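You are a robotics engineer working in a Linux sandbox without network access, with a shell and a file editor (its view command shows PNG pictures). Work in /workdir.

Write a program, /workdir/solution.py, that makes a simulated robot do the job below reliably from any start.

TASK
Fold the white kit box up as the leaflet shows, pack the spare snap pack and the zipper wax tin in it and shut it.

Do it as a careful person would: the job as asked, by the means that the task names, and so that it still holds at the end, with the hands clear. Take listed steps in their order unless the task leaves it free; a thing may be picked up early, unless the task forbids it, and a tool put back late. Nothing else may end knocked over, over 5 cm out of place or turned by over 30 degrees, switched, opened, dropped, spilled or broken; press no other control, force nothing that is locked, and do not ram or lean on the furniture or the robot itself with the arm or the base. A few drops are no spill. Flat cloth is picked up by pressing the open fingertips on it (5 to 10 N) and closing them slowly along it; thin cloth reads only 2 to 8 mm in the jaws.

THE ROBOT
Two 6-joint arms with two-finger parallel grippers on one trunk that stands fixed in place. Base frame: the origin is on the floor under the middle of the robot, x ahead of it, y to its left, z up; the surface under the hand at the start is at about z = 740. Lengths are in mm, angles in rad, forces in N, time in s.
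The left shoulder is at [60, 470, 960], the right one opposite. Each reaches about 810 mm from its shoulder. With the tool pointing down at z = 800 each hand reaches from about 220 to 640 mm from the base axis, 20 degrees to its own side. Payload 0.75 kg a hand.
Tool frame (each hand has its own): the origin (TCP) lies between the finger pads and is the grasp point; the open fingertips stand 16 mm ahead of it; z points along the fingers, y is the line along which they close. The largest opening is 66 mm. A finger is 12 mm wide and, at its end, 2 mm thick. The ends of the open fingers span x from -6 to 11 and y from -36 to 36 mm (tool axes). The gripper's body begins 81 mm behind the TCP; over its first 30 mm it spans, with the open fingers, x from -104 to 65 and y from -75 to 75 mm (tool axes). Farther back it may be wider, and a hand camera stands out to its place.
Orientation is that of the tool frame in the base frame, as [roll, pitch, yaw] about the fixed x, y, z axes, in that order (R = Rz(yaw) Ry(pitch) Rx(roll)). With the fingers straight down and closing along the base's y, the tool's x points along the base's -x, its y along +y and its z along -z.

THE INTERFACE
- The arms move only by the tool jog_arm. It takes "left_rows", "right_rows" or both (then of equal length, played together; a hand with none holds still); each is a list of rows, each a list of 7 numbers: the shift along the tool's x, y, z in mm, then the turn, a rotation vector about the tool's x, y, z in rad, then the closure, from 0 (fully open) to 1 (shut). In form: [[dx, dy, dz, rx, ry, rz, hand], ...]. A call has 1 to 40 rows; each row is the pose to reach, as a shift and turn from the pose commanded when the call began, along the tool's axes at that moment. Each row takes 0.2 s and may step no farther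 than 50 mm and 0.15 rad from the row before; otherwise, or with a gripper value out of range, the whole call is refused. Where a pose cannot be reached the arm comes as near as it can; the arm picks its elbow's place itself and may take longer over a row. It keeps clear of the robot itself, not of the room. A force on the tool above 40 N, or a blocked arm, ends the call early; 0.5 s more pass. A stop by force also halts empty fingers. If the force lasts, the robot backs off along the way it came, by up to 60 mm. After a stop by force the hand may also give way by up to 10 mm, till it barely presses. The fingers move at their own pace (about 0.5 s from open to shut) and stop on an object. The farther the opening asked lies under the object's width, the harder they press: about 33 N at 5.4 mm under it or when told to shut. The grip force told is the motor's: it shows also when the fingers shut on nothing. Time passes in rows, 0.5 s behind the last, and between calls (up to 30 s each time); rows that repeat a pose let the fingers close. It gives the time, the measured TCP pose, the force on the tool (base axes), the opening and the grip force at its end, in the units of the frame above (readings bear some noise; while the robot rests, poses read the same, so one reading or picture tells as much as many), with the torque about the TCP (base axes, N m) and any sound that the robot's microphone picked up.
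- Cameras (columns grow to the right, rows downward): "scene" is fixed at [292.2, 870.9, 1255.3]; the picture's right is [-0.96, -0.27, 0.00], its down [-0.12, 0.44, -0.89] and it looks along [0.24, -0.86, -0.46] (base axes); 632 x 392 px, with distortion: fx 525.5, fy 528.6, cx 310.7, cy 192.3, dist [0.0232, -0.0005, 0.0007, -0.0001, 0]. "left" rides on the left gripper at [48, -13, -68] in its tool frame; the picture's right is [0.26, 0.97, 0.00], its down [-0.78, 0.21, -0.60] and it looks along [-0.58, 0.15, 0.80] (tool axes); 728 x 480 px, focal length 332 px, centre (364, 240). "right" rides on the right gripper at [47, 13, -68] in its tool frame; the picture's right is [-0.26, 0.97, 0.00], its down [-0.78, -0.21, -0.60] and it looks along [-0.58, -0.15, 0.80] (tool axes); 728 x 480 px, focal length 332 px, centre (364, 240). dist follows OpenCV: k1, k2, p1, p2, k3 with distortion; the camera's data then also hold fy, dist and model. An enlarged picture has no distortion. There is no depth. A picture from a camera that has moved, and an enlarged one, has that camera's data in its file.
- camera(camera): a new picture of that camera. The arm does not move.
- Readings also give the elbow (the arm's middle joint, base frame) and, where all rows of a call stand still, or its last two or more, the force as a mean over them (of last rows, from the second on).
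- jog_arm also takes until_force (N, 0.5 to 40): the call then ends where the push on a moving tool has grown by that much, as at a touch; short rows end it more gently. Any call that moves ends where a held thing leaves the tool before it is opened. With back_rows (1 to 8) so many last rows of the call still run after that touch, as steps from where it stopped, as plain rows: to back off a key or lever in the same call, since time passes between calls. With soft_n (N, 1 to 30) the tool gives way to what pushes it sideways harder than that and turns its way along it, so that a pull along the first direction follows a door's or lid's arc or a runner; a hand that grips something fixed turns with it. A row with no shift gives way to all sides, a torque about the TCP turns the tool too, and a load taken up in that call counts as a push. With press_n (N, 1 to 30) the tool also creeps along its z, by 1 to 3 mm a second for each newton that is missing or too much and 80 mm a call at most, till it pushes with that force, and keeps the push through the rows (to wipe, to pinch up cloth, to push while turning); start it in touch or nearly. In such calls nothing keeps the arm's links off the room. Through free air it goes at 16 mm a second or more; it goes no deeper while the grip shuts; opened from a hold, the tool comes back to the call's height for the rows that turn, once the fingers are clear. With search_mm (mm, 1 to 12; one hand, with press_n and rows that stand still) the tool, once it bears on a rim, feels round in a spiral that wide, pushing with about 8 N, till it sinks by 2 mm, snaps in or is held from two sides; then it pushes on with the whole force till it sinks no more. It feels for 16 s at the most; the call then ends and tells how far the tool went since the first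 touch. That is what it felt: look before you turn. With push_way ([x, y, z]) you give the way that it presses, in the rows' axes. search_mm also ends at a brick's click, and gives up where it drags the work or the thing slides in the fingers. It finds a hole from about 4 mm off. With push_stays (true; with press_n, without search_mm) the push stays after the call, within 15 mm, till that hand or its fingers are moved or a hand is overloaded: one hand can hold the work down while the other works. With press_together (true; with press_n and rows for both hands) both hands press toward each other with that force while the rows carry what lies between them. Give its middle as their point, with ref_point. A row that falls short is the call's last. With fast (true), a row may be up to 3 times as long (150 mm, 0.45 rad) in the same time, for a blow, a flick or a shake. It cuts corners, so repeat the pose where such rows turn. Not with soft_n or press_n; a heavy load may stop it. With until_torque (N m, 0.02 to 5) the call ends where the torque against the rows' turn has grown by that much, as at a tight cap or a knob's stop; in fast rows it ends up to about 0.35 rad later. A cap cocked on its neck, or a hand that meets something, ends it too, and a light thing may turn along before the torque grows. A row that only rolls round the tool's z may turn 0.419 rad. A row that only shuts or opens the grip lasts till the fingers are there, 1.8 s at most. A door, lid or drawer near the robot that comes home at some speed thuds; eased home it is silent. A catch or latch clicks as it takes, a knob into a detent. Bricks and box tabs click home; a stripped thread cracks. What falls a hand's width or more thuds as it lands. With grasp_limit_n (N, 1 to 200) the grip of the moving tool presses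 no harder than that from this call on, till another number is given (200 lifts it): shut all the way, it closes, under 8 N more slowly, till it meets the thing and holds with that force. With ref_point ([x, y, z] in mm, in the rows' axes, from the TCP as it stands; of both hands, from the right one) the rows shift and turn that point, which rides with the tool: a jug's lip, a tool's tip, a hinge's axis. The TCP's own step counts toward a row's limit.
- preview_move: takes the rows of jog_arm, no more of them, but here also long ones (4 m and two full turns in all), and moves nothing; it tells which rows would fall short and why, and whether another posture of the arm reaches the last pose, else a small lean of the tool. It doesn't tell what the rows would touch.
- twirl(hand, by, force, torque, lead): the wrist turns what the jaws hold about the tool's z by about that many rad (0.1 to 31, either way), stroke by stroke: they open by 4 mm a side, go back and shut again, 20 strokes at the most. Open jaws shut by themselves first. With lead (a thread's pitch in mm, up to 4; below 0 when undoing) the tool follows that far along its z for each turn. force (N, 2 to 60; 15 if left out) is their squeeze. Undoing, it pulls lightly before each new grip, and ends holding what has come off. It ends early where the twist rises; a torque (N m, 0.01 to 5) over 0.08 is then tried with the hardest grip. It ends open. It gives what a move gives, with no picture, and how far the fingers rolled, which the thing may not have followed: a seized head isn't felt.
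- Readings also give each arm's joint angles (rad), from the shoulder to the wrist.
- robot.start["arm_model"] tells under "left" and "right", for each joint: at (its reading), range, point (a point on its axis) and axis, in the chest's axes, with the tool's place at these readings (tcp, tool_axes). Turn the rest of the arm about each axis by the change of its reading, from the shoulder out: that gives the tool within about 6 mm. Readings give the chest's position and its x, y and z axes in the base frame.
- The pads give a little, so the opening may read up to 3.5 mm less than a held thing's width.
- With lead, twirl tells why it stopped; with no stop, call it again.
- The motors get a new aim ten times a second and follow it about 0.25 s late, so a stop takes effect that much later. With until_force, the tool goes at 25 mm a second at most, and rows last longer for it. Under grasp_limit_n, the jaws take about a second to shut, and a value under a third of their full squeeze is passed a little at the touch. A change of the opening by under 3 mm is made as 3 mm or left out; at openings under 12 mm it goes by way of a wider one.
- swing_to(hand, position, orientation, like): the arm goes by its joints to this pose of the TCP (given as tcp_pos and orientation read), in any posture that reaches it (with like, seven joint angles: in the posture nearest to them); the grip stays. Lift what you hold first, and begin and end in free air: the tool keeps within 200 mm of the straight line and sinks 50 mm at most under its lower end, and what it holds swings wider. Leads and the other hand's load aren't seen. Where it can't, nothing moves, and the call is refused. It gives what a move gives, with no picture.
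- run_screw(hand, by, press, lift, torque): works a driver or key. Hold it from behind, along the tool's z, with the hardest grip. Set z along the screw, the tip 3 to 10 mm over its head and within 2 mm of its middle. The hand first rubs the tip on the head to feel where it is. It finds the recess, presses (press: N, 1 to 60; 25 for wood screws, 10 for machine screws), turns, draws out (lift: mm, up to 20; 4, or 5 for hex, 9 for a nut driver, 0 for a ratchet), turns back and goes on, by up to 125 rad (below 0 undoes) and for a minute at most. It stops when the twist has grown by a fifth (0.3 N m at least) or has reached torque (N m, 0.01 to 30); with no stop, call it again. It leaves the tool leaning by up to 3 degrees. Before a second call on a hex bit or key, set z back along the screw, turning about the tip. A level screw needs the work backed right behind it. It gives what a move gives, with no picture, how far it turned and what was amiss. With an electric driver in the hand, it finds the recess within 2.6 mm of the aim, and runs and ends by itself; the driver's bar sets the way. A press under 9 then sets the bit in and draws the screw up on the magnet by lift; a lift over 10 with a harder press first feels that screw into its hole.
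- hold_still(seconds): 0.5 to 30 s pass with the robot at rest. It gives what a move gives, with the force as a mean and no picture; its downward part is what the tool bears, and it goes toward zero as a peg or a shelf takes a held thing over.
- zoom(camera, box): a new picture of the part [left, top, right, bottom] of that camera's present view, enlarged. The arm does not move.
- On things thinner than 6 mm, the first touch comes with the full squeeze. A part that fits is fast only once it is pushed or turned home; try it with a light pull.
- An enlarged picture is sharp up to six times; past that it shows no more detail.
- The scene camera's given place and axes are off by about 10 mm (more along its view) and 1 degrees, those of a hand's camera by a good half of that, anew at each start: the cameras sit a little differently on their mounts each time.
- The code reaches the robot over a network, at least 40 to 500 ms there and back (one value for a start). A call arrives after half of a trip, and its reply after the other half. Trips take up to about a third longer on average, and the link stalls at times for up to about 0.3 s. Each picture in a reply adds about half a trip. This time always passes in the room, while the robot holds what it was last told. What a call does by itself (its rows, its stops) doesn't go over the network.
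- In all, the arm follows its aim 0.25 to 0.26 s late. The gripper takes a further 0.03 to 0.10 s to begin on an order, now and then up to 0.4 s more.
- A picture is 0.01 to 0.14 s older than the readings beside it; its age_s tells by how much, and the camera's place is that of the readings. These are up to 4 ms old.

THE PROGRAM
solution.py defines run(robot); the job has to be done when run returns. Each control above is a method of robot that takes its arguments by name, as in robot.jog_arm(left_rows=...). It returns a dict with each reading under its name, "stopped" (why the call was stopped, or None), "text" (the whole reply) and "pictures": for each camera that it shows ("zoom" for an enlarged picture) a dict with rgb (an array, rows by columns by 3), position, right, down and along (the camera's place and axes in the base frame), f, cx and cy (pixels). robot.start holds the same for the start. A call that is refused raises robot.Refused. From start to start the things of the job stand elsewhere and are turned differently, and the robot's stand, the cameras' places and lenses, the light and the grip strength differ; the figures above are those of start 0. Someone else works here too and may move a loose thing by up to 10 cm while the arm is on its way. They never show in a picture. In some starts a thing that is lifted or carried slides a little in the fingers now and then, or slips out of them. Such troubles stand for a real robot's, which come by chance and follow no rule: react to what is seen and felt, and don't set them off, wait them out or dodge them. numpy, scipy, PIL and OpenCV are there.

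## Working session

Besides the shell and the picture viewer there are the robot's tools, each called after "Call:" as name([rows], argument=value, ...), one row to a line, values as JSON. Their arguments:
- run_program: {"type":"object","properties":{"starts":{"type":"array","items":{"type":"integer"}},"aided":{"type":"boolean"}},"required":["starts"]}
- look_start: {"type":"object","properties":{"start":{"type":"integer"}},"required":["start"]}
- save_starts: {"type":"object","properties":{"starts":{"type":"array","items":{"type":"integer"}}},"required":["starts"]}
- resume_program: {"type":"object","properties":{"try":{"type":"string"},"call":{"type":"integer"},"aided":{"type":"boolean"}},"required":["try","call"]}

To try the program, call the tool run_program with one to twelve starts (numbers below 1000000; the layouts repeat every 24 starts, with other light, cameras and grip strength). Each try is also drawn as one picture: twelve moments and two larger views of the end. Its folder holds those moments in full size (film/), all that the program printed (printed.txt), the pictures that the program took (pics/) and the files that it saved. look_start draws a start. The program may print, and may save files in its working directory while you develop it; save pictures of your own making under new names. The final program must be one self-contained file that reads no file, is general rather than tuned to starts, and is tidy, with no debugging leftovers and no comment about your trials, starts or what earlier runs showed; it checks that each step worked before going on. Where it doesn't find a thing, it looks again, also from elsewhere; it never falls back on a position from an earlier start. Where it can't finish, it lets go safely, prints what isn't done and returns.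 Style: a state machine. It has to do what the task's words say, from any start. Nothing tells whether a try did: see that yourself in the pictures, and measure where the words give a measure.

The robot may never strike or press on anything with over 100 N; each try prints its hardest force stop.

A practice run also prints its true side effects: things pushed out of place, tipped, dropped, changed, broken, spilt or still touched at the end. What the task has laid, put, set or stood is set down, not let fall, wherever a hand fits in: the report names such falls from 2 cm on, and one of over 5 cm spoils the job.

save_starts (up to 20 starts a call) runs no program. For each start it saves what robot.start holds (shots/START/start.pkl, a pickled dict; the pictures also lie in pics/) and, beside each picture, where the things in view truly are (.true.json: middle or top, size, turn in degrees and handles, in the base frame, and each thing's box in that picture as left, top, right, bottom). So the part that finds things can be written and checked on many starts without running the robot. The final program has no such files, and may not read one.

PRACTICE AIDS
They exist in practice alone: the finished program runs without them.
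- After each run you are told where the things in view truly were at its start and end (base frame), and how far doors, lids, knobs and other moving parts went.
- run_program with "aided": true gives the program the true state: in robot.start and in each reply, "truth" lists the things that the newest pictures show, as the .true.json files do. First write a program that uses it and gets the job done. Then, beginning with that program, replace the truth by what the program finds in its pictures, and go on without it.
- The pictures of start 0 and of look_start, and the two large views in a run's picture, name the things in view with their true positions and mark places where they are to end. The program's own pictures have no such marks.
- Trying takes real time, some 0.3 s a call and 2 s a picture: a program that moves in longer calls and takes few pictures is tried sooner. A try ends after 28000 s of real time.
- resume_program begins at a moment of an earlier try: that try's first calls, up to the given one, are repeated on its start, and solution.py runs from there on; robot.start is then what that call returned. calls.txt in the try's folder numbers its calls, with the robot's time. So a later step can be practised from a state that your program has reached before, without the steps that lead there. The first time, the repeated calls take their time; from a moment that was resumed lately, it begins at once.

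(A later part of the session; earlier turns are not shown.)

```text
truly, at the end (base frame, mm): white kit box middle [359.0, 194.0, 954.0], turned -57.0 degrees; spare snap pack middle [320.0, 533.0, 749.0], turned 59.0 degrees; white kit box inside top [358.0, 195.0, 956.0], turned -57.0 degrees; zipper wax tin middle [235.0, 517.0, 749.0], turned 60.0 degrees; white kit box left back ear middle [312.0, 268.0, 974.0], turned to 95.0 degrees (shut 90.0, open 0.0); white kit box back wall middle [370.0, 259.0, 1022.0], turned to -1.7 degrees (shut 90.0, open 0.0); white kit box right back ear middle [366.0, 188.0, 1045.0], turned to 92.0 degrees (shut 90.0, open 0.0); white kit box left side middle [295.0, 247.0, 913.0], turned to 84.2 degrees (shut 90.0, open 0.0); white kit box right side middle [374.0, 126.0, 1017.0], turned to 85.1 degrees (shut 90.0, open 0.0); white kit box left front ear middle [299.0, 184.0, 886.0], turned to 92.4 degrees (shut 90.0, open 0.0); white kit box right front ear middle [353.0, 103.0, 956.0], turned to 92.9 degrees (shut 90.0, open 0.0); white kit box front wall middle [334.0, 129.0, 898.0], turned to 40.1 degrees (shut 90.0, open 0.0); white kit box lid middle [383.0, 321.0, 1085.0], turned to -0.7 degrees (shut 90.0, open 0.0); white kit box wall top middle [314.0, 108.0, 889.0], turned to 0.6 degrees (shut 90.0, open 0.0); white kit box left lid wing middle [337.0, 392.0, 1027.0], turned to 0.2 degrees (shut 90.0, open 0.0); white kit box inner wall middle [294.0, 87.0, 880.0], turned to 0.7 degrees (shut 90.0, open 0.0)
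truly, parts that move: white kit box right back ear turns from 90 (shut) to 0 (open) degrees: 0 at the start, -20.4 to 157.2 on the way, 92 at the end; white kit box right lid wing turns from 90 (shut) to 0 (open) degrees: 0 at the start, 0 to 0.5 on the way, 0.2 at the end; white kit box right side turns from 90 (shut) to 0 (open) degrees: 0 at the start, 0 to 143.8 on the way, 85.1 at the end; white kit box back wall turns from 90 (shut) to 0 (open) degrees: -0 at the start, -3.9 to 1.2 on the way, -1.7 at the end; white kit box lid turns from 90 (shut) to 0 (open) degrees: 0 at the start, -0.9 to 5.6 on the way, -0.7 at the end; white kit box lid flap turns from 90 (shut) to 0 (open) degrees: 0 at the start, 0 to 0 on the way, 0 at the end; white kit box right front ear turns from 90 (shut) to 0 (open) degrees: -0 at the start, -20.5 to 160.5 on the way, 92.9 at the end; white kit box left lid wing turns from 90 (shut) to 0 (open) degrees: 0 at the start, 0 to 0.3 on the way, 0.2 at the end
While rolling the front wall in: an arm was stopped on its way.
While rolling the front wall in: the box is not to be seen.
While rolling the front wall in: the box is not to be seen.
While rolling the front wall in: the box is not to be seen.
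While rolling the front wall in: the box is not to be seen.
While rolling the front wall in: the box is not to be seen.
While rolling the front wall in: the box is not to be seen.
While rolling the front wall in: the box is not to be seen.
Giving up, as getting on with rolling the front wall in did not work. Not done: rolling the front wall in, locking its tabs, folding the lid's wings, folding the lid's flap, raising the back wall, packing the snap pack and the tin, lowering the lid, tucking the flap in, pressing the lid shut.

start 480016: the program ran to its end; ended at 1483 s after 631 calls; force stops 1, the hardest at 40 N; side effects: none; picture: runs/080_start480016/film.png
truly, at the start (base frame, mm): white kit box middle [424.0, 148.0, 741.0], turned 150.0 degrees; spare snap pack middle [529.0, -242.0, 749.0], turned 49.0 degrees; white kit box inside top [423.0, 147.0, 743.0], turned 150.0 degrees; zipper wax tin middle [436.0, -319.0, 749.0], turned 28.0 degrees; white kit box back wall middle [377.0, 67.0, 741.0], turned to 0.0 degrees (shut 90.0, open 0.0); white kit box right back ear middle [279.0, 126.0, 741.0], turned to 0.0 degrees (shut 90.0, open 0.0); white kit box lid flap middle [289.0, -83.0, 741.0], turned to -0.0 degrees (shut 90.0, open 0.0); white kit box right side middle [326.0, 206.0, 741.0], turned to -0.0 degrees (shut 90.0, open 0.0); white kit box right lid wing middle [242.0, 39.0, 741.0], turned to 0.0 degrees (shut 90.0, open 0.0); white kit box lid middle [332.0, -10.0, 741.0], turned to 0.0 degrees (shut 90.0, open 0.0); white kit box left lid wing middle [419.0, -64.0, 741.0], turned to 0.0 degrees (shut 90.0, open 0.0); white kit box left back ear middle [476.0, 11.0, 741.0], turned to 0.0 degrees (shut 90.0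, open 0.0); white kit box right front ear middle [372.0, 285.0, 741.0], turned to -0.0 degrees (shut 90.0, open 0.0); white kit box front wall middle [472.0, 229.0, 741.0], turned to -0.0 degrees (shut 90.0, open 0.0); white kit box left side middle [523.0, 90.0, 741.0], turned to -0.0 degrees (shut 90.0, open 0.0); white kit box wall top middle [487.0, 256.0, 741.0], turned to -0.0 degrees (shut 90.0, open 0.0)
truly, at the end (base frame, mm): white kit box middle [388.0, -65.0, 741.0], turned 20.0 degrees; white kit box wall top middle [409.0, -125.0, 797.0], turned to 90.2 degrees (shut 90.0, open 0.0); white kit box front wall middle [410.0, -128.0, 769.0], turned to 89.5 degrees (shut 90.0, open 0.0); white kit box inner wall middle [408.0, -121.0, 769.0], turned to 89.1 degrees (shut 90.0, open 0.0); white kit box left side middle [306.0, -95.0, 769.0], turned to 89.8 degrees (shut 90.0, open 0.0); white kit box left lid wing middle [312.0, -87.0, 773.0], turned to 98.8 degrees (shut 90.0, open 0.0); white kit box lid flap middle [406.0, -117.0, 767.0], turned to 84.7 degrees (shut 90.0, open 0.0); white kit box lid middle [385.0, -59.0, 793.0], turned to 95.1 degrees (shut 90.0, open 0.0); white kit box back wall middle [364.0, -2.0, 769.0], turned to 88.0 degrees (shut 90.0, open 0.0); white kit box right lid wing middle [460.0, -33.0, 773.0], turned to 98.1 degrees (shut 90.0, open 0.0); white kit box right side middle [469.0, -36.0, 769.0], turned to 90.7 degrees (shut 90.0, open 0.0); kit box leaflet middle [712.0, 258.0, 873.0], turned -87.0 degrees
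truly, parts that move: white kit box back wall turns from 90 (shut) to 0 (open) degrees: 0 at the start, -4.3 to 90.5 on the way, 88 at the end; white kit box right back ear turns from 90 (shut) to 0 (open) degrees: 0 at the start, -69.7 to 155.2 on the way, 90.2 at the end; white kit box lid flap turns from 90 (shut) to 0 (open) degrees: -0 at the start, -0 to 114.5 on the way, 84.7 at the end; white kit box right side turns from 90 (shut) to 0 (open) degrees: -0 at the start, -0 to 158.3 on the way, 90.7 at the end; white kit box right lid wing turns from 90 (shut) to 0 (open) degrees: 0 at the start, 0 to 166.8 on the way, 98.1 at the end; white kit box lid turns from 90 (shut) to 0 (open) degrees: 0 at the start, -0.2 to 95.1 on the way, 95.1 at the end; white kit box left lid wing turns from 90 (shut) to 0 (open) degrees: 0 at the start, 0 to 168.1 on the way, 98.8 at the end; white kit box left back ear turns from 90 (shut) to 0 (open) degrees: 0 at the start, -44.7 to 158.8 on the way, 89.5 at the end
While packing the snap pack and the tin: the zipper wax tin is not in the fingers.
While packing the snap pack and the tin: the zipper wax tin is not in the fingers.
The box is folded, packed and shut.

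start 480018: the program ran to its end; ended at 1268 s after 580 calls; force stops 1, the hardest at 40 N; side effects: none; picture: runs/080_start480018/film.png
truly, at the start (base frame, mm): white kit box middle [465.0, 27.0, 741.0], turned 9.0 degrees; spare snap pack middle [661.0, -192.0, 749.0], turned 100.0 degrees; white kit box inside top [464.0, 29.0, 743.0], turned 9.0 degrees; zipper wax tin middle [526.0, -216.0, 749.0], turned 169.0 degrees; white kit box left back ear middle [338.0, 101.0, 741.0], turned to 0.0 degrees (shut 90.0, open 0.0); white kit box left lid wing middle [335.0, 195.0, 741.0], turned to 0.0 degrees (shut 90.0, open 0.0); white kit box left side middle [352.0, 9.0, 741.0], turned to 0.0 degrees (shut 90.0, open 0.0); white kit box back wall middle [450.0, 120.0, 741.0], turned to -0.0 degrees (shut 90.0, open 0.0); white kit box lid middle [437.0, 208.0, 741.0], turned to 0.0 degrees (shut 90.0, open 0.0); white kit box lid flap middle [424.0, 291.0, 741.0], turned to 0.0 degrees (shut 90.0, open 0.0); white kit box left front ear middle [366.0, -82.0, 741.0], turned to -0.0 degrees (shut 90.0, open 0.0); white kit box right lid wing middle [537.0, 227.0, 741.0], turned to 0.0 degrees (shut 90.0, open 0.0); white kit box right back ear middle [563.0, 136.0, 741.0], turned to 0.0 degrees (shut 90.0, open 0.0); white kit box front wall middle [479.0, -66.0, 741.0], turned to -0.0 degrees (shut 90.0, open 0.0); white kit box right side middle [577.0, 44.0, 741.0], turned to 0.0 degrees (shut 90.0, open 0.0); white kit box wall top middle [484.0, -97.0, 741.0], turned to -0.0 degrees (shut 90.0, open 0.0)
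truly, at the end (base frame, mm): white kit box middle [522.0, -247.0, 741.0], turned 19.0 degrees; spare snap pack middle [550.0, -234.0, 752.0], turned -162.0 degrees; white kit box inside top [521.0, -246.0, 743.0], turned 19.0 degrees; zipper wax tin middle [477.0, -247.0, 752.0], turned -167.0 degrees; white kit box left lid wing middle [399.0, -136.0, 824.0], turned to 97.5 degrees (shut 90.0, open 0.0); white kit box lid flap middle [458.0, -63.0, 877.0], turned to 52.1 degrees (shut 90.0, open 0.0); white kit box left back ear middle [448.0, -208.0, 768.0], turned to 94.0 degrees (shut 90.0, open 0.0); white kit box left side middle [441.0, -276.0, 769.0], turned to 91.2 degrees (shut 90.0, open 0.0); white kit box lid middle [470.0, -98.0, 809.0], turned to 26.0 degrees (shut 90.0, open 0.0); white kit box back wall middle [492.0, -160.0, 752.0], turned to 22.5 degrees (shut 90.0, open 0.0); white kit box wall top middle [543.0, -307.0, 797.0], turned to 90.1 degrees (shut 90.0, open 0.0); white kit box right lid wing middle [550.0, -84.0, 824.0], turned to 95.1 degrees (shut 90.0, open 0.0); white kit box inner wall middle [542.0, -304.0, 769.0], turned to 89.1 degrees (shut 90.0, open 0.0); white kit box front wall middle [544.0, -310.0, 769.0], turned to 89.5 degrees (shut 90.0, open 0.0); white kit box right back ear middle [556.0, -171.0, 769.0], turned to 93.8 degrees (shut 90.0, open 0.0); white kit box right side middle [604.0, -219.0, 769.0], turned to 90.1 degrees (shut 90.0, open 0.0)
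truly, parts that move: white kit box left back ear turns from 90 (shut) to 0 (open) degrees: 0 at the start, -38.7 to 160.6 on the way, 94 at the end; white kit box left lid wing turns from 90 (shut) to 0 (open) degrees: 0 at the start, 0 to 166.1 on the way, 97.5 at the end; white kit box left side turns from 90 (shut) to 0 (open) degrees: 0 at the start, 0 to 149.5 on the way, 91.2 at the end; white kit box back wall turns from 90 (shut) to 0 (open) degrees: -0 at the start, -2.6 to 63.3 on the way, 22.5 at the end; white kit box lid turns from 90 (shut) to 0 (open) degrees: 0 at the start, -0.1 to 59.8 on the way, 26 at the end; white kit box lid flap turns from 90 (shut) to 0 (open) degrees: 0 at the start, 0 to 98.6 on the way, 52.1 at the end; white kit box left front ear turns from 90 (shut) to 0 (open) degrees: -0 at the start, -38.7 to 160.8 on the way, 89.6 at the end; white kit box right lid wing turns from 90 (shut) to 0 (open) degrees: 0 at the start, 0 to 162.5 on the way, 95.1 at the end
While lowering the lid: a finger was stopped.
While lowering the lid: the box seems to have been moved.
While lowering the lid: there is no place on the table where the hands have room for it.
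While lowering the lid: there is no place on the table where the hands have room for it.
While lowering the lid: there is no place on the table where the hands have room for it.
While lowering the lid: there is no place on the table where the hands have room for it.
While lowering the lid: there is no place on the table where the hands have room for it.
Giving up, as lowering the lid did not work. Not done: lowering the lid, tucking the flap in, pressing the lid shut.

start 480019: the program ran to its end; ended at 1281 s after 525 calls; force stops 0; side effects: none; picture: runs/080_start480019/film.png
truly, at the start (base frame, mm): white kit box middle [416.0, -7.0, 741.0], turned 6.0 degrees; spare snap pack middle [344.0, -257.0, 749.0], turned -98.0 degrees; white kit box inside top [415.0, -6.0, 743.0], turned 6.0 degrees; zipper wax tin middle [450.0, -261.0, 749.0], turned 97.0 degrees; white kit box left side middle [302.0, -19.0, 741.0], turned to 0.0 degrees (shut 90.0, open 0.0); white kit box left back ear middle [293.0, 73.0, 741.0], turned to 0.0 degrees (shut 90.0, open 0.0); white kit box inner wall middle [432.0, -162.0, 741.0], turned to -0.0 degrees (shut 90.0, open 0.0); white kit box left front ear middle [312.0, -111.0, 741.0], turned to -0.0 degrees (shut 90.0, open 0.0); white kit box back wall middle [406.0, 87.0, 741.0], turned to -0.0 degrees (shut 90.0, open 0.0); white kit box wall top middle [429.0, -132.0, 741.0], turned to -0.0 degrees (shut 90.0, open 0.0); white kit box left lid wing middle [294.0, 167.0, 741.0], turned to 0.0 degrees (shut 90.0, open 0.0); white kit box front wall middle [426.0, -101.0, 741.0], turned to -0.0 degrees (shut 90.0, open 0.0); white kit box lid middle [396.0, 175.0, 741.0], turned to 0.0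 degrees (shut 90.0, open 0.0); white kit box right front ear middle [539.0, -87.0, 741.0], turned to -0.0 degrees (shut 90.0, open 0.0); white kit box right side middle [529.0, 5.0, 741.0], turned to 0.0 degrees (shut 90.0, open 0.0); white kit box right back ear middle [519.0, 97.0, 741.0], turned to 0.0 degrees (shut 90.0, open 0.0)
truly, at the end (base frame, mm): white kit box middle [389.0, -66.0, 741.0], turned 20.0 degrees; white kit box wall top middle [411.0, -125.0, 797.0], turned to 89.8 degrees (shut 90.0, open 0.0); white kit box front wall middle [412.0, -128.0, 769.0], turned to 89.5 degrees (shut 90.0, open 0.0); white kit box inner wall middle [410.0, -122.0, 769.0], turned to 89.4 degrees (shut 90.0, open 0.0); white kit box left side middle [308.0, -96.0, 769.0], turned to 89.8 degrees (shut 90.0, open 0.0); white kit box left lid wing middle [313.0, -88.0, 773.0], turned to 96.8 degrees (shut 90.0, open 0.0); white kit box lid flap middle [408.0, -117.0, 767.0], turned to 84.6 degrees (shut 90.0, open 0.0); white kit box lid middle [387.0, -59.0, 793.0], turned to 95.2 degrees (shut 90.0, open 0.0); white kit box back wall middle [366.0, -2.0, 769.0], turned to 87.9 degrees (shut 90.0, open 0.0); white kit box right back ear middle [420.0, 14.0, 769.0], turned to 89.5 degrees (shut 90.0, open 0.0); white kit box right lid wing middle [461.0, -33.0, 773.0], turned to 98.3 degrees (shut 90.0, open 0.0); white kit box right side middle [470.0, -36.0, 769.0], turned to 90.5 degrees (shut 90.0, open 0.0); kit box leaflet middle [716.0, 197.0, 873.0], turned -89.0 degrees; blue window panel middle [385.0, 565.0, 753.0], turned -90.0 degrees
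truly, parts that move: white kit box left side turns from 90 (shut) to 0 (open) degrees: 0 at the start, 0 to 147.9 on the way, 89.8 at the end; white kit box left back ear turns from 90 (shut) to 0 (open) degrees: 0 at the start, -32.1 to 162.1 on the way, 93.4 at the end; white kit box inner wall turns from 90 (shut) to 0 (open) degrees: -0 at the start, -0 to 100.2 on the way, 89.4 at the end; white kit box left front ear turns from 90 (shut) to 0 (open) degrees: -0 at the start, -32.1 to 157.4 on the way, 89.6 at the end; white kit box back wall turns from 90 (shut) to 0 (open) degrees: -0 at the start, -1.1 to 90.5 on the way, 87.9 at the end; white kit box wall top turns from 90 (shut) to 0 (open) degrees: -0 at the start, -0 to 97.6 on the way, 89.8 at the end; white kit box left lid wing turns from 90 (shut) to 0 (open) degrees: 0 at the start, 0 to 164.6 on the way, 96.8 at the end; white kit box front wall turns from 90 (shut) to 0 (open) degrees: -0 at the start, -0.5 to 90.4 on the way, 89.5 at the end
The box is folded, packed and shut.

start 480020: the program ran to its end; ended at 1028 s after 521 calls; force stops 0; side effects: none; picture: runs/080_start480020/film.png
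truly, at the start (base frame, mm): white kit box middle [463.0, 6.0, 741.0], turned 1.0 degrees; spare snap pack middle [494.0, -266.0, 749.0], turned 61.0 degrees; white kit box inside top [463.0, 8.0, 743.0], turned 1.0 degrees; zipper wax tin middle [401.0, -258.0, 749.0], turned 152.0 degrees; white kit box left side middle [349.0, 4.0, 741.0], turned to 0.0 degrees (shut 90.0, open 0.0); white kit box left back ear middle [347.0, 97.0, 741.0], turned to 0.0 degrees (shut 90.0, open 0.0); white kit box left front ear middle [351.0, -89.0, 741.0], turned to -0.0 degrees (shut 90.0, open 0.0); white kit box left lid wing middle [357.0, 190.0, 741.0], turned to 0.0 degrees (shut 90.0, open 0.0); white kit box inner wall middle [466.0, -150.0, 741.0], turned to -0.0 degrees (shut 90.0, open 0.0); white kit box back wall middle [461.0, 100.0, 741.0], turned to -0.0 degrees (shut 90.0, open 0.0); white kit box wall top middle [465.0, -119.0, 741.0], turned to -0.0 degrees (shut 90.0, open 0.0); white kit box front wall middle [465.0, -88.0, 741.0], turned to -0.0 degrees (shut 90.0, open 0.0); white kit box lid middle [460.0, 189.0, 741.0], turned to 0.0 degrees (shut 90.0, open 0.0); white kit box lid flap middle [458.0, 274.0, 741.0], turned to 0.0 degrees (shut 90.0, open 0.0); white kit box right front ear middle [579.0, -85.0, 741.0], turned to -0.0 degrees (shut 90.0, open 0.0); white kit box right side middle [577.0, 8.0, 741.0], turned to 0.0 degrees (shut 90.0, open 0.0)
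truly, at the end (base frame, mm): white kit box middle [432.0, -63.0, 741.0], turned 21.0 degrees; white kit box wall top middle [455.0, -123.0, 797.0], turned to 85.3 degrees (shut 90.0, open 0.0); white kit box left side middle [352.0, -95.0, 769.0], turned to 89.9 degrees (shut 90.0, open 0.0); white kit box left lid wing middle [356.0, -87.0, 773.0], turned to 97.3 degrees (shut 90.0, open 0.0); white kit box front wall middle [457.0, -126.0, 769.0], turned to 89.5 degrees (shut 90.0, open 0.0); white kit box inner wall middle [454.0, -119.0, 770.0], turned to 93.9 degrees (shut 90.0, open 0.0); white kit box lid middle [430.0, -57.0, 793.0], turned to 95.2 degrees (shut 90.0, open 0.0); white kit box lid flap middle [452.0, -115.0, 767.0], turned to 84.6 degrees (shut 90.0, open 0.0); white kit box back wall middle [408.0, 0.0, 769.0], turned to 87.9 degrees (shut 90.0, open 0.0); white kit box right back ear middle [463.0, 16.0, 769.0], turned to 89.7 degrees (shut 90.0, open 0.0); white kit box right lid wing middle [506.0, -29.0, 773.0], turned to 93.5 degrees (shut 90.0, open 0.0); white kit box right side middle [513.0, -32.0, 769.0], turned to 89.8 degrees (shut 90.0, open 0.0)
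truly, parts that move: white kit box left side turns from 90 (shut) to 0 (open) degrees: 0 at the start, 0 to 150.1 on the way, 89.9 at the end; white kit box left back ear turns from 90 (shut) to 0 (open) degrees: 0 at the start, -41.1 to 157.4 on the way, 92.6 at the end; white kit box left front ear turns from 90 (shut) to 0 (open) degrees: -0 at the start, -41.2 to 158.6 on the way, 89.6 at the end; white kit box left lid wing turns from 90 (shut) to 0 (open) degrees: 0 at the start, 0 to 167.2 on the way, 97.3 at the end; white kit box inner wall turns from 90 (shut) to 0 (open) degrees: -0 at the start, -0 to 100.6 on the way, 93.9 at the end; white kit box back wall turns from 90 (shut) to 0 (open) degrees: -0 at the start, -4.5 to 90.5 on the way, 87.9 at the end; white kit box wall top turns from 90 (shut) to 0 (open) degrees: -0 at the start, -0 to 98 on the way, 85.3 at the end; white kit box front wall turns from 90 (shut) to 0 (open) degrees: -0 at the start, -0.1 to 90.4 on the way, 89.5 at the end
The box is folded, packed and shut.

start 480021: the program ran to its end; ended at 1117 s after 556 calls; force stops 0; side effects: none; picture: runs/080_start480021/film.png
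truly, at the start (base frame, mm): white kit box middle [441.0, 42.0, 741.0], turned -13.0 degrees; spare snap pack middle [396.0, -218.0, 749.0], turned -30.0 degrees; white kit box inside top [441.0, 43.0, 743.0], turned -13.0 degrees; zipper wax tin middle [664.0, -131.0, 749.0], turned -124.0 degrees; white kit box left back ear middle [351.0, 158.0, 741.0], turned to 0.0 degrees (shut 90.0, open 0.0); white kit box left side middle [330.0, 67.0, 741.0], turned to 0.0 degrees (shut 90.0, open 0.0); white kit box inner wall middle [406.0, -110.0, 741.0], turned to -0.0 degrees (shut 90.0, open 0.0); white kit box left lid wing middle [383.0, 246.0, 741.0], turned to 0.0 degrees (shut 90.0, open 0.0); white kit box back wall middle [462.0, 133.0, 741.0], turned to 0.0 degrees (shut 90.0, open 0.0); white kit box wall top middle [413.0, -80.0, 741.0], turned to -0.0 degrees (shut 90.0, open 0.0); white kit box left front ear middle [309.0, -23.0, 741.0], turned to -0.0 degrees (shut 90.0, open 0.0); white kit box front wall middle [420.0, -50.0, 741.0], turned to -0.0 degrees (shut 90.0, open 0.0); white kit box lid middle [483.0, 220.0, 741.0], turned to 0.0 degrees (shut 90.0, open 0.0); white kit box right front ear middle [531.0, -74.0, 741.0], turned to -0.0 degrees (shut 90.0, open 0.0); white kit box lid flap middle [502.0, 302.0, 741.0], turned to 0.0 degrees (shut 90.0, open 0.0); white kit box right back ear middle [573.0, 106.0, 741.0], turned to 0.0 degrees (shut 90.0, open 0.0)
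truly, at the end (base frame, mm): white kit box middle [439.0, -69.0, 741.0], turned 21.0 degrees; white kit box left front ear middle [409.0, -149.0, 769.0], turned to 89.6 degrees (shut 90.0, open 0.0); white kit box wall top middle [462.0, -128.0, 797.0], turned to 88.2 degrees (shut 90.0, open 0.0); white kit box left side middle [358.0, -101.0, 769.0], turned to 89.8 degrees (shut 90.0, open 0.0); white kit box left lid wing middle [363.0, -94.0, 773.0], turned to 95.0 degrees (shut 90.0, open 0.0); white kit box front wall middle [463.0, -131.0, 769.0], turned to 89.5 degrees (shut 90.0, open 0.0); white kit box inner wall middle [461.0, -125.0, 770.0], turned to 91.0 degrees (shut 90.0, open 0.0); white kit box lid middle [437.0, -63.0, 793.0], turned to 94.8 degrees (shut 90.0, open 0.0); white kit box lid flap middle [459.0, -121.0, 767.0], turned to 85.0 degrees (shut 90.0, open 0.0); white kit box right front ear middle [515.0, -108.0, 769.0], turned to 89.6 degrees (shut 90.0, open 0.0); white kit box back wall middle [415.0, -6.0, 769.0], turned to 88.2 degrees (shut 90.0, open 0.0); white kit box right lid wing middle [511.0, -36.0, 773.0], turned to 98.5 degrees (shut 90.0, open 0.0); white kit box right side middle [520.0, -38.0, 769.0], turned to 89.9 degrees (shut 90.0, open 0.0)
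truly, parts that move: white kit box left back ear turns from 90 (shut) to 0 (open) degrees: 0 at the start, -36.8 to 159.4 on the way, 90 at the end; white kit box left side turns from 90 (shut) to 0 (open) degrees: 0 at the start, 0 to 149 on the way, 89.8 at the end; white kit box inner wall turns from 90 (shut) to 0 (open) degrees: -0 at the start, -0 to 100.2 on the way, 91 at the end; white kit box left lid wing turns from 90 (shut) to 0 (open) degrees: 0 at the start, 0 to 162.5 on the way, 95 at the end; white kit box back wall turns from 90 (shut) to 0 (open) degrees: 0 at the start, -2.1 to 90.5 on the way, 88.2 at the end; white kit box wall top turns from 90 (shut) to 0 (open) degrees: -0 at the start, -0 to 97.5 on the way, 88.2 at the end; white kit box left front ear turns from 90 (shut) to 0 (open) degrees: -0 at the start, -36.8 to 158.7 on the way, 89.6 at the end; white kit box front wall turns from 90 (shut) to 0 (open) degrees: -0 at the start, -0.2 to 90.4 on the way, 89.5 at the end
The box is folded, packed and shut.

start 480022: the program ran to its end; ended at 1181 s after 611 calls; force stops 0; side effects: none; picture: runs/080_start480022/film.png
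truly, at the start (base frame, mm): white kit box middle [370.0, -21.0, 741.0], turned -6.0 degrees; spare snap pack middle [547.0, -222.0, 749.0], turned -143.0 degrees; white kit box inside top [371.0, -20.0, 743.0], turned -6.0 degrees; zipper wax tin middle [456.0, -292.0, 749.0], turned 74.0 degrees; white kit box back wall middle [380.0, 72.0, 741.0], turned to -0.0 degrees (shut 90.0, open 0.0); white kit box inner wall middle [354.0, -176.0, 741.0], turned to -0.0 degrees (shut 90.0, open 0.0); white kit box left side middle [257.0, -9.0, 741.0], turned to -0.0 degrees (shut 90.0, open 0.0); white kit box left back ear middle [267.0, 83.0, 741.0], turned to 0.0 degrees (shut 90.0, open 0.0); white kit box wall top middle [357.0, -146.0, 741.0], turned to -0.0 degrees (shut 90.0, open 0.0); white kit box front wall middle [360.0, -115.0, 741.0], turned to -0.0 degrees (shut 90.0, open 0.0); white kit box right side middle [484.0, -34.0, 741.0], turned to 0.0 degrees (shut 90.0, open 0.0); white kit box right back ear middle [494.0, 59.0, 741.0], turned to 0.0 degrees (shut 90.0, open 0.0); white kit box lid middle [390.0, 161.0, 741.0], turned to -0.0 degrees (shut 90.0, open 0.0); white kit box right front ear middle [474.0, -126.0, 741.0], turned to -0.0 degrees (shut 90.0, open 0.0); white kit box left front ear middle [247.0, -101.0, 741.0], turned to -0.0 degrees (shut 90.0, open 0.0); white kit box left lid wing middle [288.0, 175.0, 741.0], turned to 0.0 degrees (shut 90.0, open 0.0)
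truly, at the end (base frame, mm): white kit box middle [390.0, -63.0, 741.0], turned 22.0 degrees; white kit box wall top middle [414.0, -121.0, 797.0], turned to 88.8 degrees (shut 90.0, open 0.0); white kit box left lid wing middle [314.0, -89.0, 773.0], turned to 95.2 degrees (shut 90.0, open 0.0); white kit box left side middle [310.0, -96.0, 769.0], turned to 90.4 degrees (shut 90.0, open 0.0); white kit box front wall middle [416.0, -124.0, 769.0], turned to 89.5 degrees (shut 90.0, open 0.0); white kit box inner wall middle [413.0, -118.0, 770.0], turned to 90.4 degrees (shut 90.0, open 0.0); white kit box lid flap middle [411.0, -114.0, 767.0], turned to 85.0 degrees (shut 90.0, open 0.0); white kit box lid middle [387.0, -56.0, 793.0], turned to 94.8 degrees (shut 90.0, open 0.0); white kit box back wall middle [364.0, 0.0, 769.0], turned to 88.0 degrees (shut 90.0, open 0.0); white kit box right side middle [470.0, -30.0, 769.0], turned to 90.3 degrees (shut 90.0, open 0.0); kit box leaflet middle [714.0, 294.0, 873.0], turned -88.0 degrees
truly, parts that move: white kit box back wall turns from 90 (shut) to 0 (open) degrees: -0 at the start, -1.4 to 90.5 on the way, 88 at the end; white kit box inner wall turns from 90 (shut) to 0 (open) degrees: -0 at the start, -0 to 103.7 on the way, 90.4 at the end; white kit box left side turns from 90 (shut) to 0 (open) degrees: -0 at the start, -0 to 153.6 on the way, 90.4 at the end; white kit box left back ear turns from 90 (shut) to 0 (open) degrees: 0 at the start, -53.9 to 161.7 on the way, 91.7 at the end; white kit box wall top turns from 90 (shut) to 0 (open) degrees: -0 at the start, -0 to 97.7 on the way, 88.8 at the end; white kit box front wall turns from 90 (shut) to 0 (open) degrees: -0 at the start,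 -0.2 to 90.5 on the way, 89.5 at the end; white kit box right side turns from 90 (shut) to 0 (open) degrees: 0 at the start, 0 to 155.3 on the way, 90.3 at the end; white kit box right back ear turns from 90 (shut) to 0 (open) degrees: 0 at the start, -59.8 to 159 on the way, 91.7 at the end
The box is folded, packed and shut.
```

```bash
cd /workdir
ls runs/080_start480004 runs/080_start480004/pics | head -70 | tr '\n' ' '; echo; sed -n 1,3p runs/080_start480004/calls.txt | cut -c1-300; wc -l runs/080_start480004/calls.txt
```

```text
runs/080_start480004: calls.txt film film.png pics printed.txt solution.py  runs/080_start480004/pics: 000_left.json 000_left.png 000_right.json 000_right.png 000_scene.json 000_scene.png 004_scene.json 004_scene.png 005_left.json 005_left.png 006_right.json 006_right.png 007_scene.json 007_scene.png 008_zoom.json 008_zoom.png 011_left.json 011_left.png 013_left.json 013_left.png 017_left.json 017_left.png 021_left.json 021_left.png 028_right.json 028_right.png 030_right.json 030_right.png 033_right.json 033_right.png 036_right.json 036_right.png 040_zoom.json 040_zoom.png 041_scene.json 041_scene.png 042_left.json 042_left.png 043_right.json 043_right.png 044_scene.json 044_scene.png 045_zoom.json 045_zoom.png 046_left.json 046_left.png 047_right.json 047_right.png 051_zoom.json 051_zoom.png 063_scene.json 063_scene.png 064_zoom.json 064_zoom.png 065_left.json 065_left.png 066_right.json 066_right.png 067_left.json 067_left.png 068_right.json 
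1 1.3 s jog_arm
2 5.6 s jog_arm
3 5.9 s camera
209 runs/080_start480004/calls.txt
```

View /workdir/runs/080_start480004/film.png

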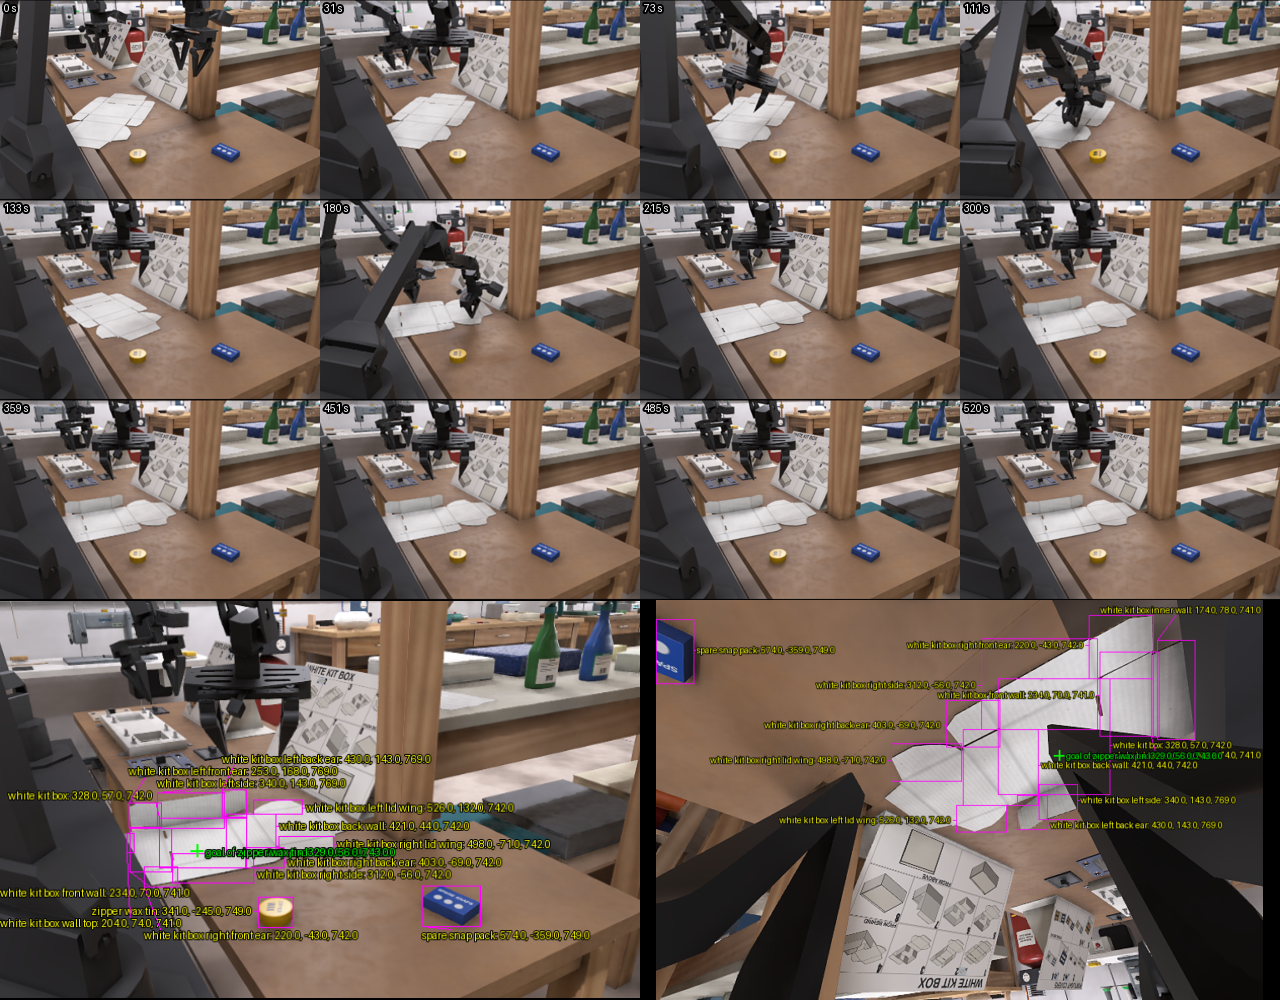

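View /workdir/runs/080_start480018/film.png

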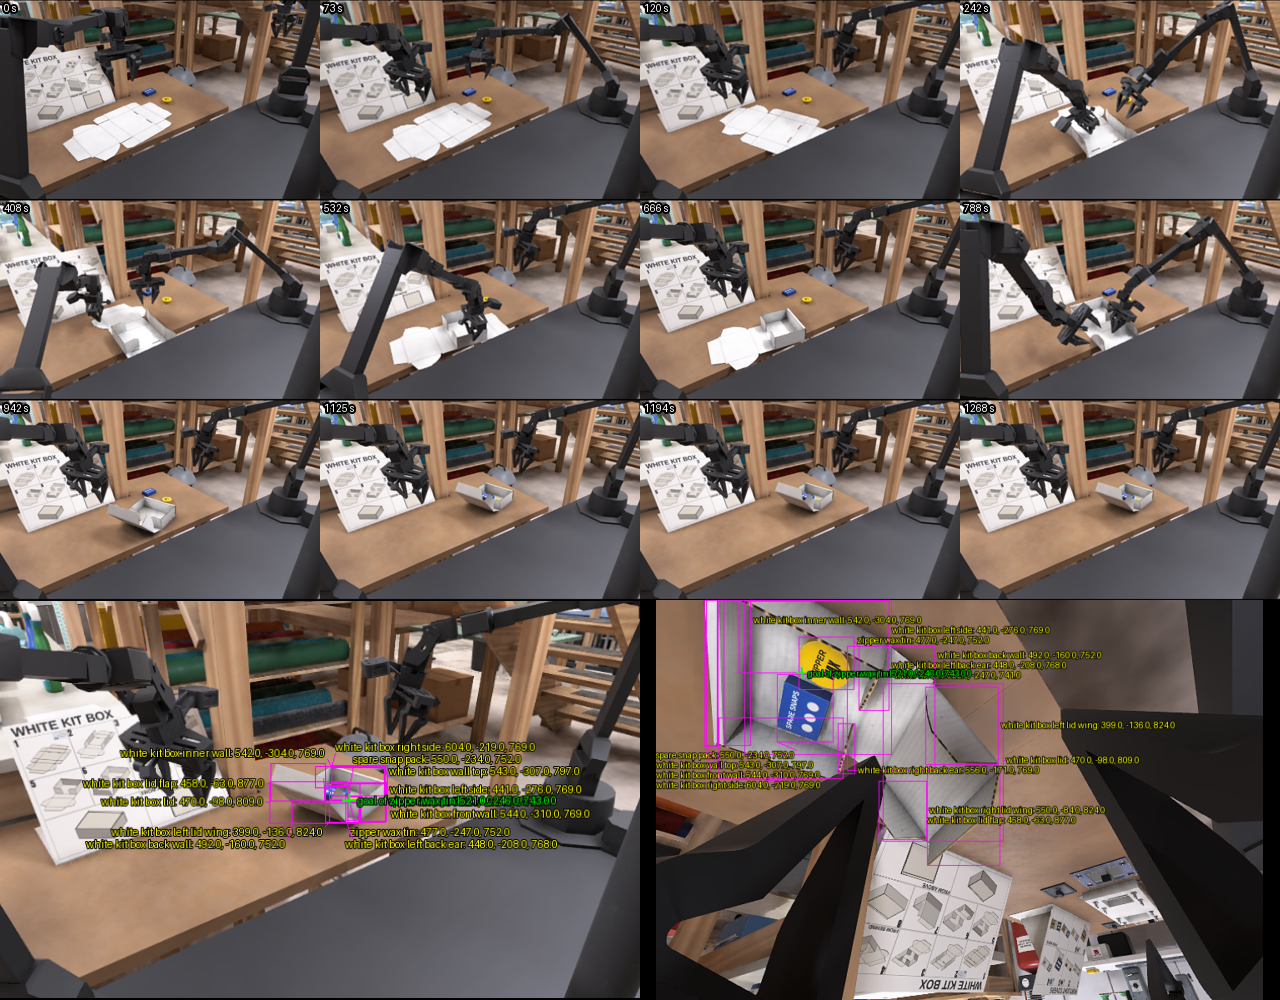

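View /workdir/runs/080_start480014/film.png

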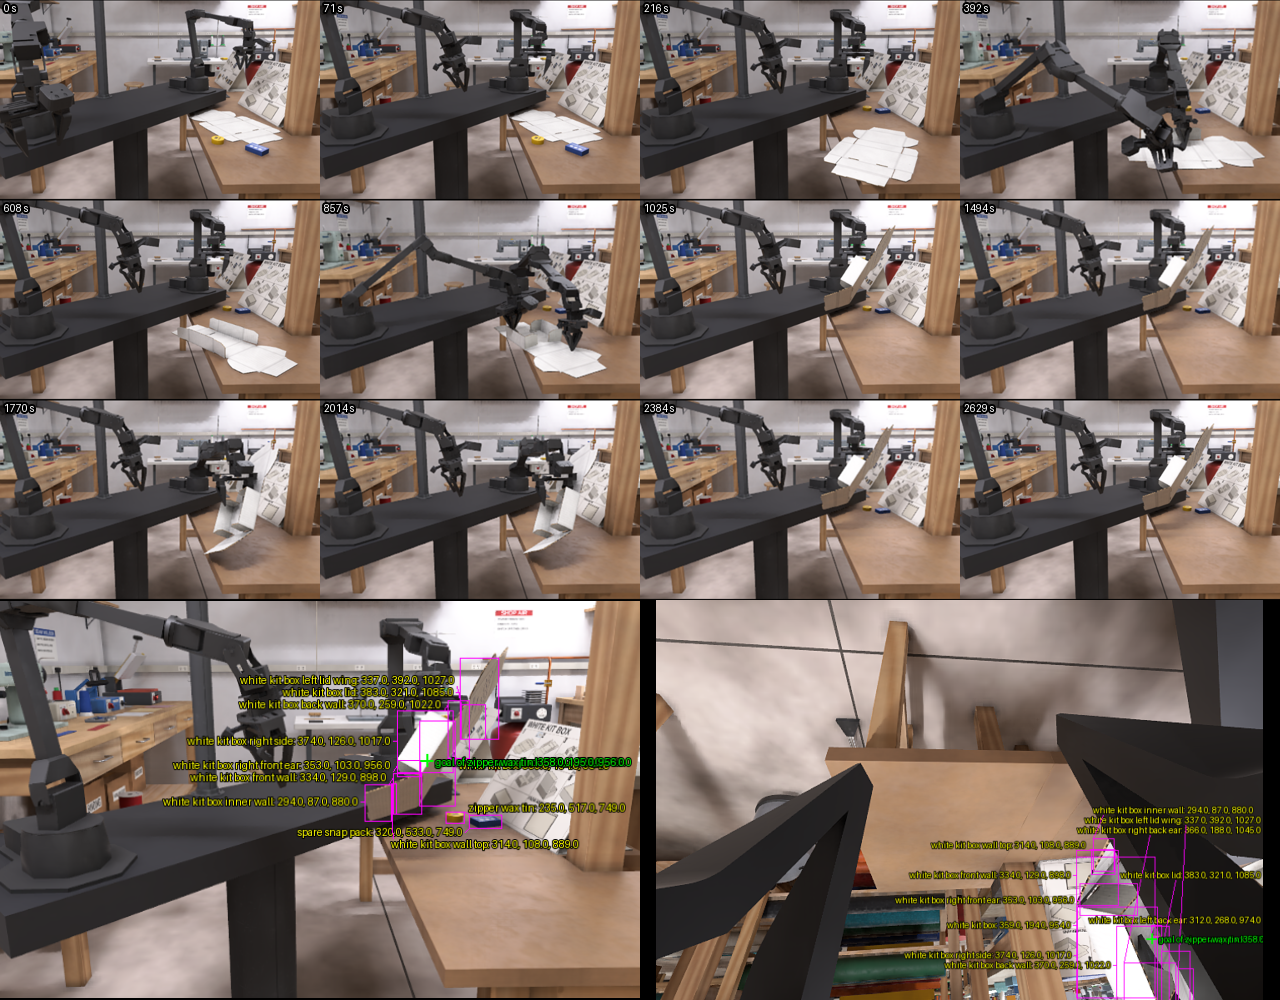

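```bash
cd /workdir && cat mont.py; cd runs/080_start480014; awk '{t=$2+0; if (t>900 && t<1030) print}' calls.txt | awk '{printf "%s:%s:%s ", $1,$2,substr($4,1,1)}'; echo; ls pics | grep png | awk -F_ '$1>360 && $1<460' | tr '\n' ' '; echo; cd ../080_start480018;  awk '{t=$2+0; if (t>1000 && t<1135) print}' calls.txt | awk '{printf "%s:%s:%s ", $1,$2,substr($4,1,1)}'; echo; ls pics | grep png | awk -F_ '$1>490 && $1<565' | tr '\n' ' '; grep -v "jog_arm$\|camera$\|zoom$\|hold_still$" calls.txt | head
```

```text
import sys,glob
from PIL import Image,ImageDraw
# mont.py cols scale files...
cols=int(sys.argv[1]);sc=float(sys.argv[2]);f=[p for a in sys.argv[3:] for p in sorted(glob.glob(a))]
I=[Image.open(p).convert('RGB') for p in f];w=int(max(i.width for i in I)*sc);h=int(max(i.height for i in I)*sc)
W=Image.new('RGB',(w*cols,h*((len(I)+cols-1)//cols)))
for k,i in enumerate(I):
    i=i.resize((int(i.width*sc),int(i.height*sc)),Image.LANCZOS);ImageDraw.Draw(i).text((2,2),f[k].split('/')[-1],fill=(0,255,0));W.paste(i,((k%cols)*w,(k//cols)*h))
W.save('/workdir/pics/m.png');print(W.size,len(I))
405:902.0:j 406:902.1:z 407:903.5:j 408:904.2:j 409:905.0:j 410:906.0:j 411:914.2:j 412:914.9:j 413:915.7:j 414:918.3:j 415:919.7:j 416:922.7:j 417:922.8:c 418:922.9:z 419:923.0:c 420:923.1:c 421:926.3:j 422:931.1:j 423:931.2:z 424:932.8:j 425:934.5:j 426:935.3:j 427:942.5:j 428:943.9:j 429:944.7:j 430:945.4:j 431:948.6:j 432:953.0:j 433:956.5:h 434:959.9:j 435:961.1:j 436:962.9:j 437:963.6:j 438:971.2:j 439:972.8:j 440:977.6:j 441:977.6:c 442:977.7:z 443:977.9:c 444:978.0:c 445:985.9:j 446:989.0:j 447:989.0:z 448:990.8:j 449:991.6:j 450:992.4:j 451:993.3:j 452:996.5:j 453:997.3:j 454:998.0:j 455:999.8:j 456:1001.3:j 457:1003.4:j 458:1003.5:c 459:1003.6:z 460:1003.7:c 461:1003.8:c 462:1007.2:j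 463:1011.0:j 464:1011.0:z 465:1012.8:j 466:1013.6:j 467:1014.4:j 468:1016.2:j 469:1017.0:j 470:1017.6:j 471:1018.6:j 472:1019.6:j 473:1021.3:j 474:1025.1:j 475:1025.2:c 476:1025.3:z 477:1025.4:c 478:1025.5:c 
365_scene.png 366_zoom.png 367_left.png 368_right.png 371_zoom.png 382_scene.png 383_zoom.png 384_left.png 385_right.png 388_zoom.png 410_scene.png 411_zoom.png 412_left.png 413_right.png 416_zoom.png 439_scene.png 440_zoom.png 441_left.png 442_right.png 445_zoom.png 456_scene.png 457_zoom.png 458_left.png 459_right.png 
478:1000.4:j 479:1000.5:c 480:1000.8:z 481:1000.9:c 482:1001.1:c 483:1003.9:j 484:1006.6:j 485:1006.7:z 486:1008.7:j 487:1008.8:c 488:1011.0:j 489:1013.0:j 490:1014.6:j 491:1018.5:j 492:1018.7:z 493:1020.5:j 494:1021.3:j 495:1022.5:j 496:1023.6:j 497:1025.4:j 498:1027.0:j 499:1032.3:j 500:1032.4:c 501:1032.6:z 502:1032.8:c 503:1033.0:c 504:1035.2:j 505:1039.3:j 506:1039.5:z 507:1041.7:j 508:1042.5:j 509:1043.3:j 510:1044.8:j 511:1045.6:j 512:1054.2:j 513:1055.4:j 514:1056.4:j 515:1058.5:j 516:1062.2:j 517:1062.4:c 518:1062.6:z 519:1062.8:c 520:1063.0:c 521:1072.4:j 522:1075.9:j 523:1076.0:z 524:1078.0:j 525:1079.1:j 526:1080.1:j 527:1083.7:j 528:1083.8:c 529:1084.0:z 530:1084.2:c 531:1084.4:c 532:1085.2:c 533:1085.4:c 534:1091.1:z 535:1091.3:c 536:1091.5:c 537:1122.3:j 538:1123.2:j 539:1124.0:j 540:1125.0:j 541:1125.1:c 542:1125.3:z 543:1125.6:c 544:1125.8:c 
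491_right.png 499_zoom.png 506_scene.png 507_zoom.png 508_left.png 509_right.png 512_zoom.png 515_right.png 523_scene.png 524_zoom.png 525_left.png 526_right.png 529_zoom.png 531_right.png 536_zoom.png 544_scene.png 545_zoom.png 546_left.png 547_right.png 550_zoom.png 561_scene.png 562_zoom.png 563_left.png 564_right.png 
```

```bash
cd /workdir && cat runs/080_start480014/pics/456_scene.json | head -c 600; echo; ls runs/080_start480014/pics | grep png | awk -F_ '$1>=456 && $1<520' | tr '\n' ' '; python mont.py 3 0.6 'runs/080_start480014/pics/4[5-9][0-9]_scene.png' 'runs/080_start480014/pics/50[0-9]_scene.png'  'runs/080_start480014/pics/4[6-9][0-9]_zoom.png'
```

```text
{"position": [947.5, -796.8, 1162.1], "right": [0.7329, 0.6803, 0.0], "down": [0.1667, -0.1796, -0.9695], "along": [-0.6596, 0.7106, -0.245], "f": 525.5, "cx": 310.7, "cy": 192.3, "fy": 528.6, "dist": [0.0232, -0.0005, 0.0007, -0.0001, 0], "model": "radial", "age_s": 0.09}
456_scene.png 457_zoom.png 458_left.png 459_right.png 462_zoom.png 481_scene.png 482_zoom.png 483_left.png 484_right.png 487_zoom.png 498_scene.png 499_zoom.png 500_left.png 501_right.png 504_zoom.png 515_scene.png 516_zoom.png 517_left.png 518_right.png 519_left.png (1137, 705) 7
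```

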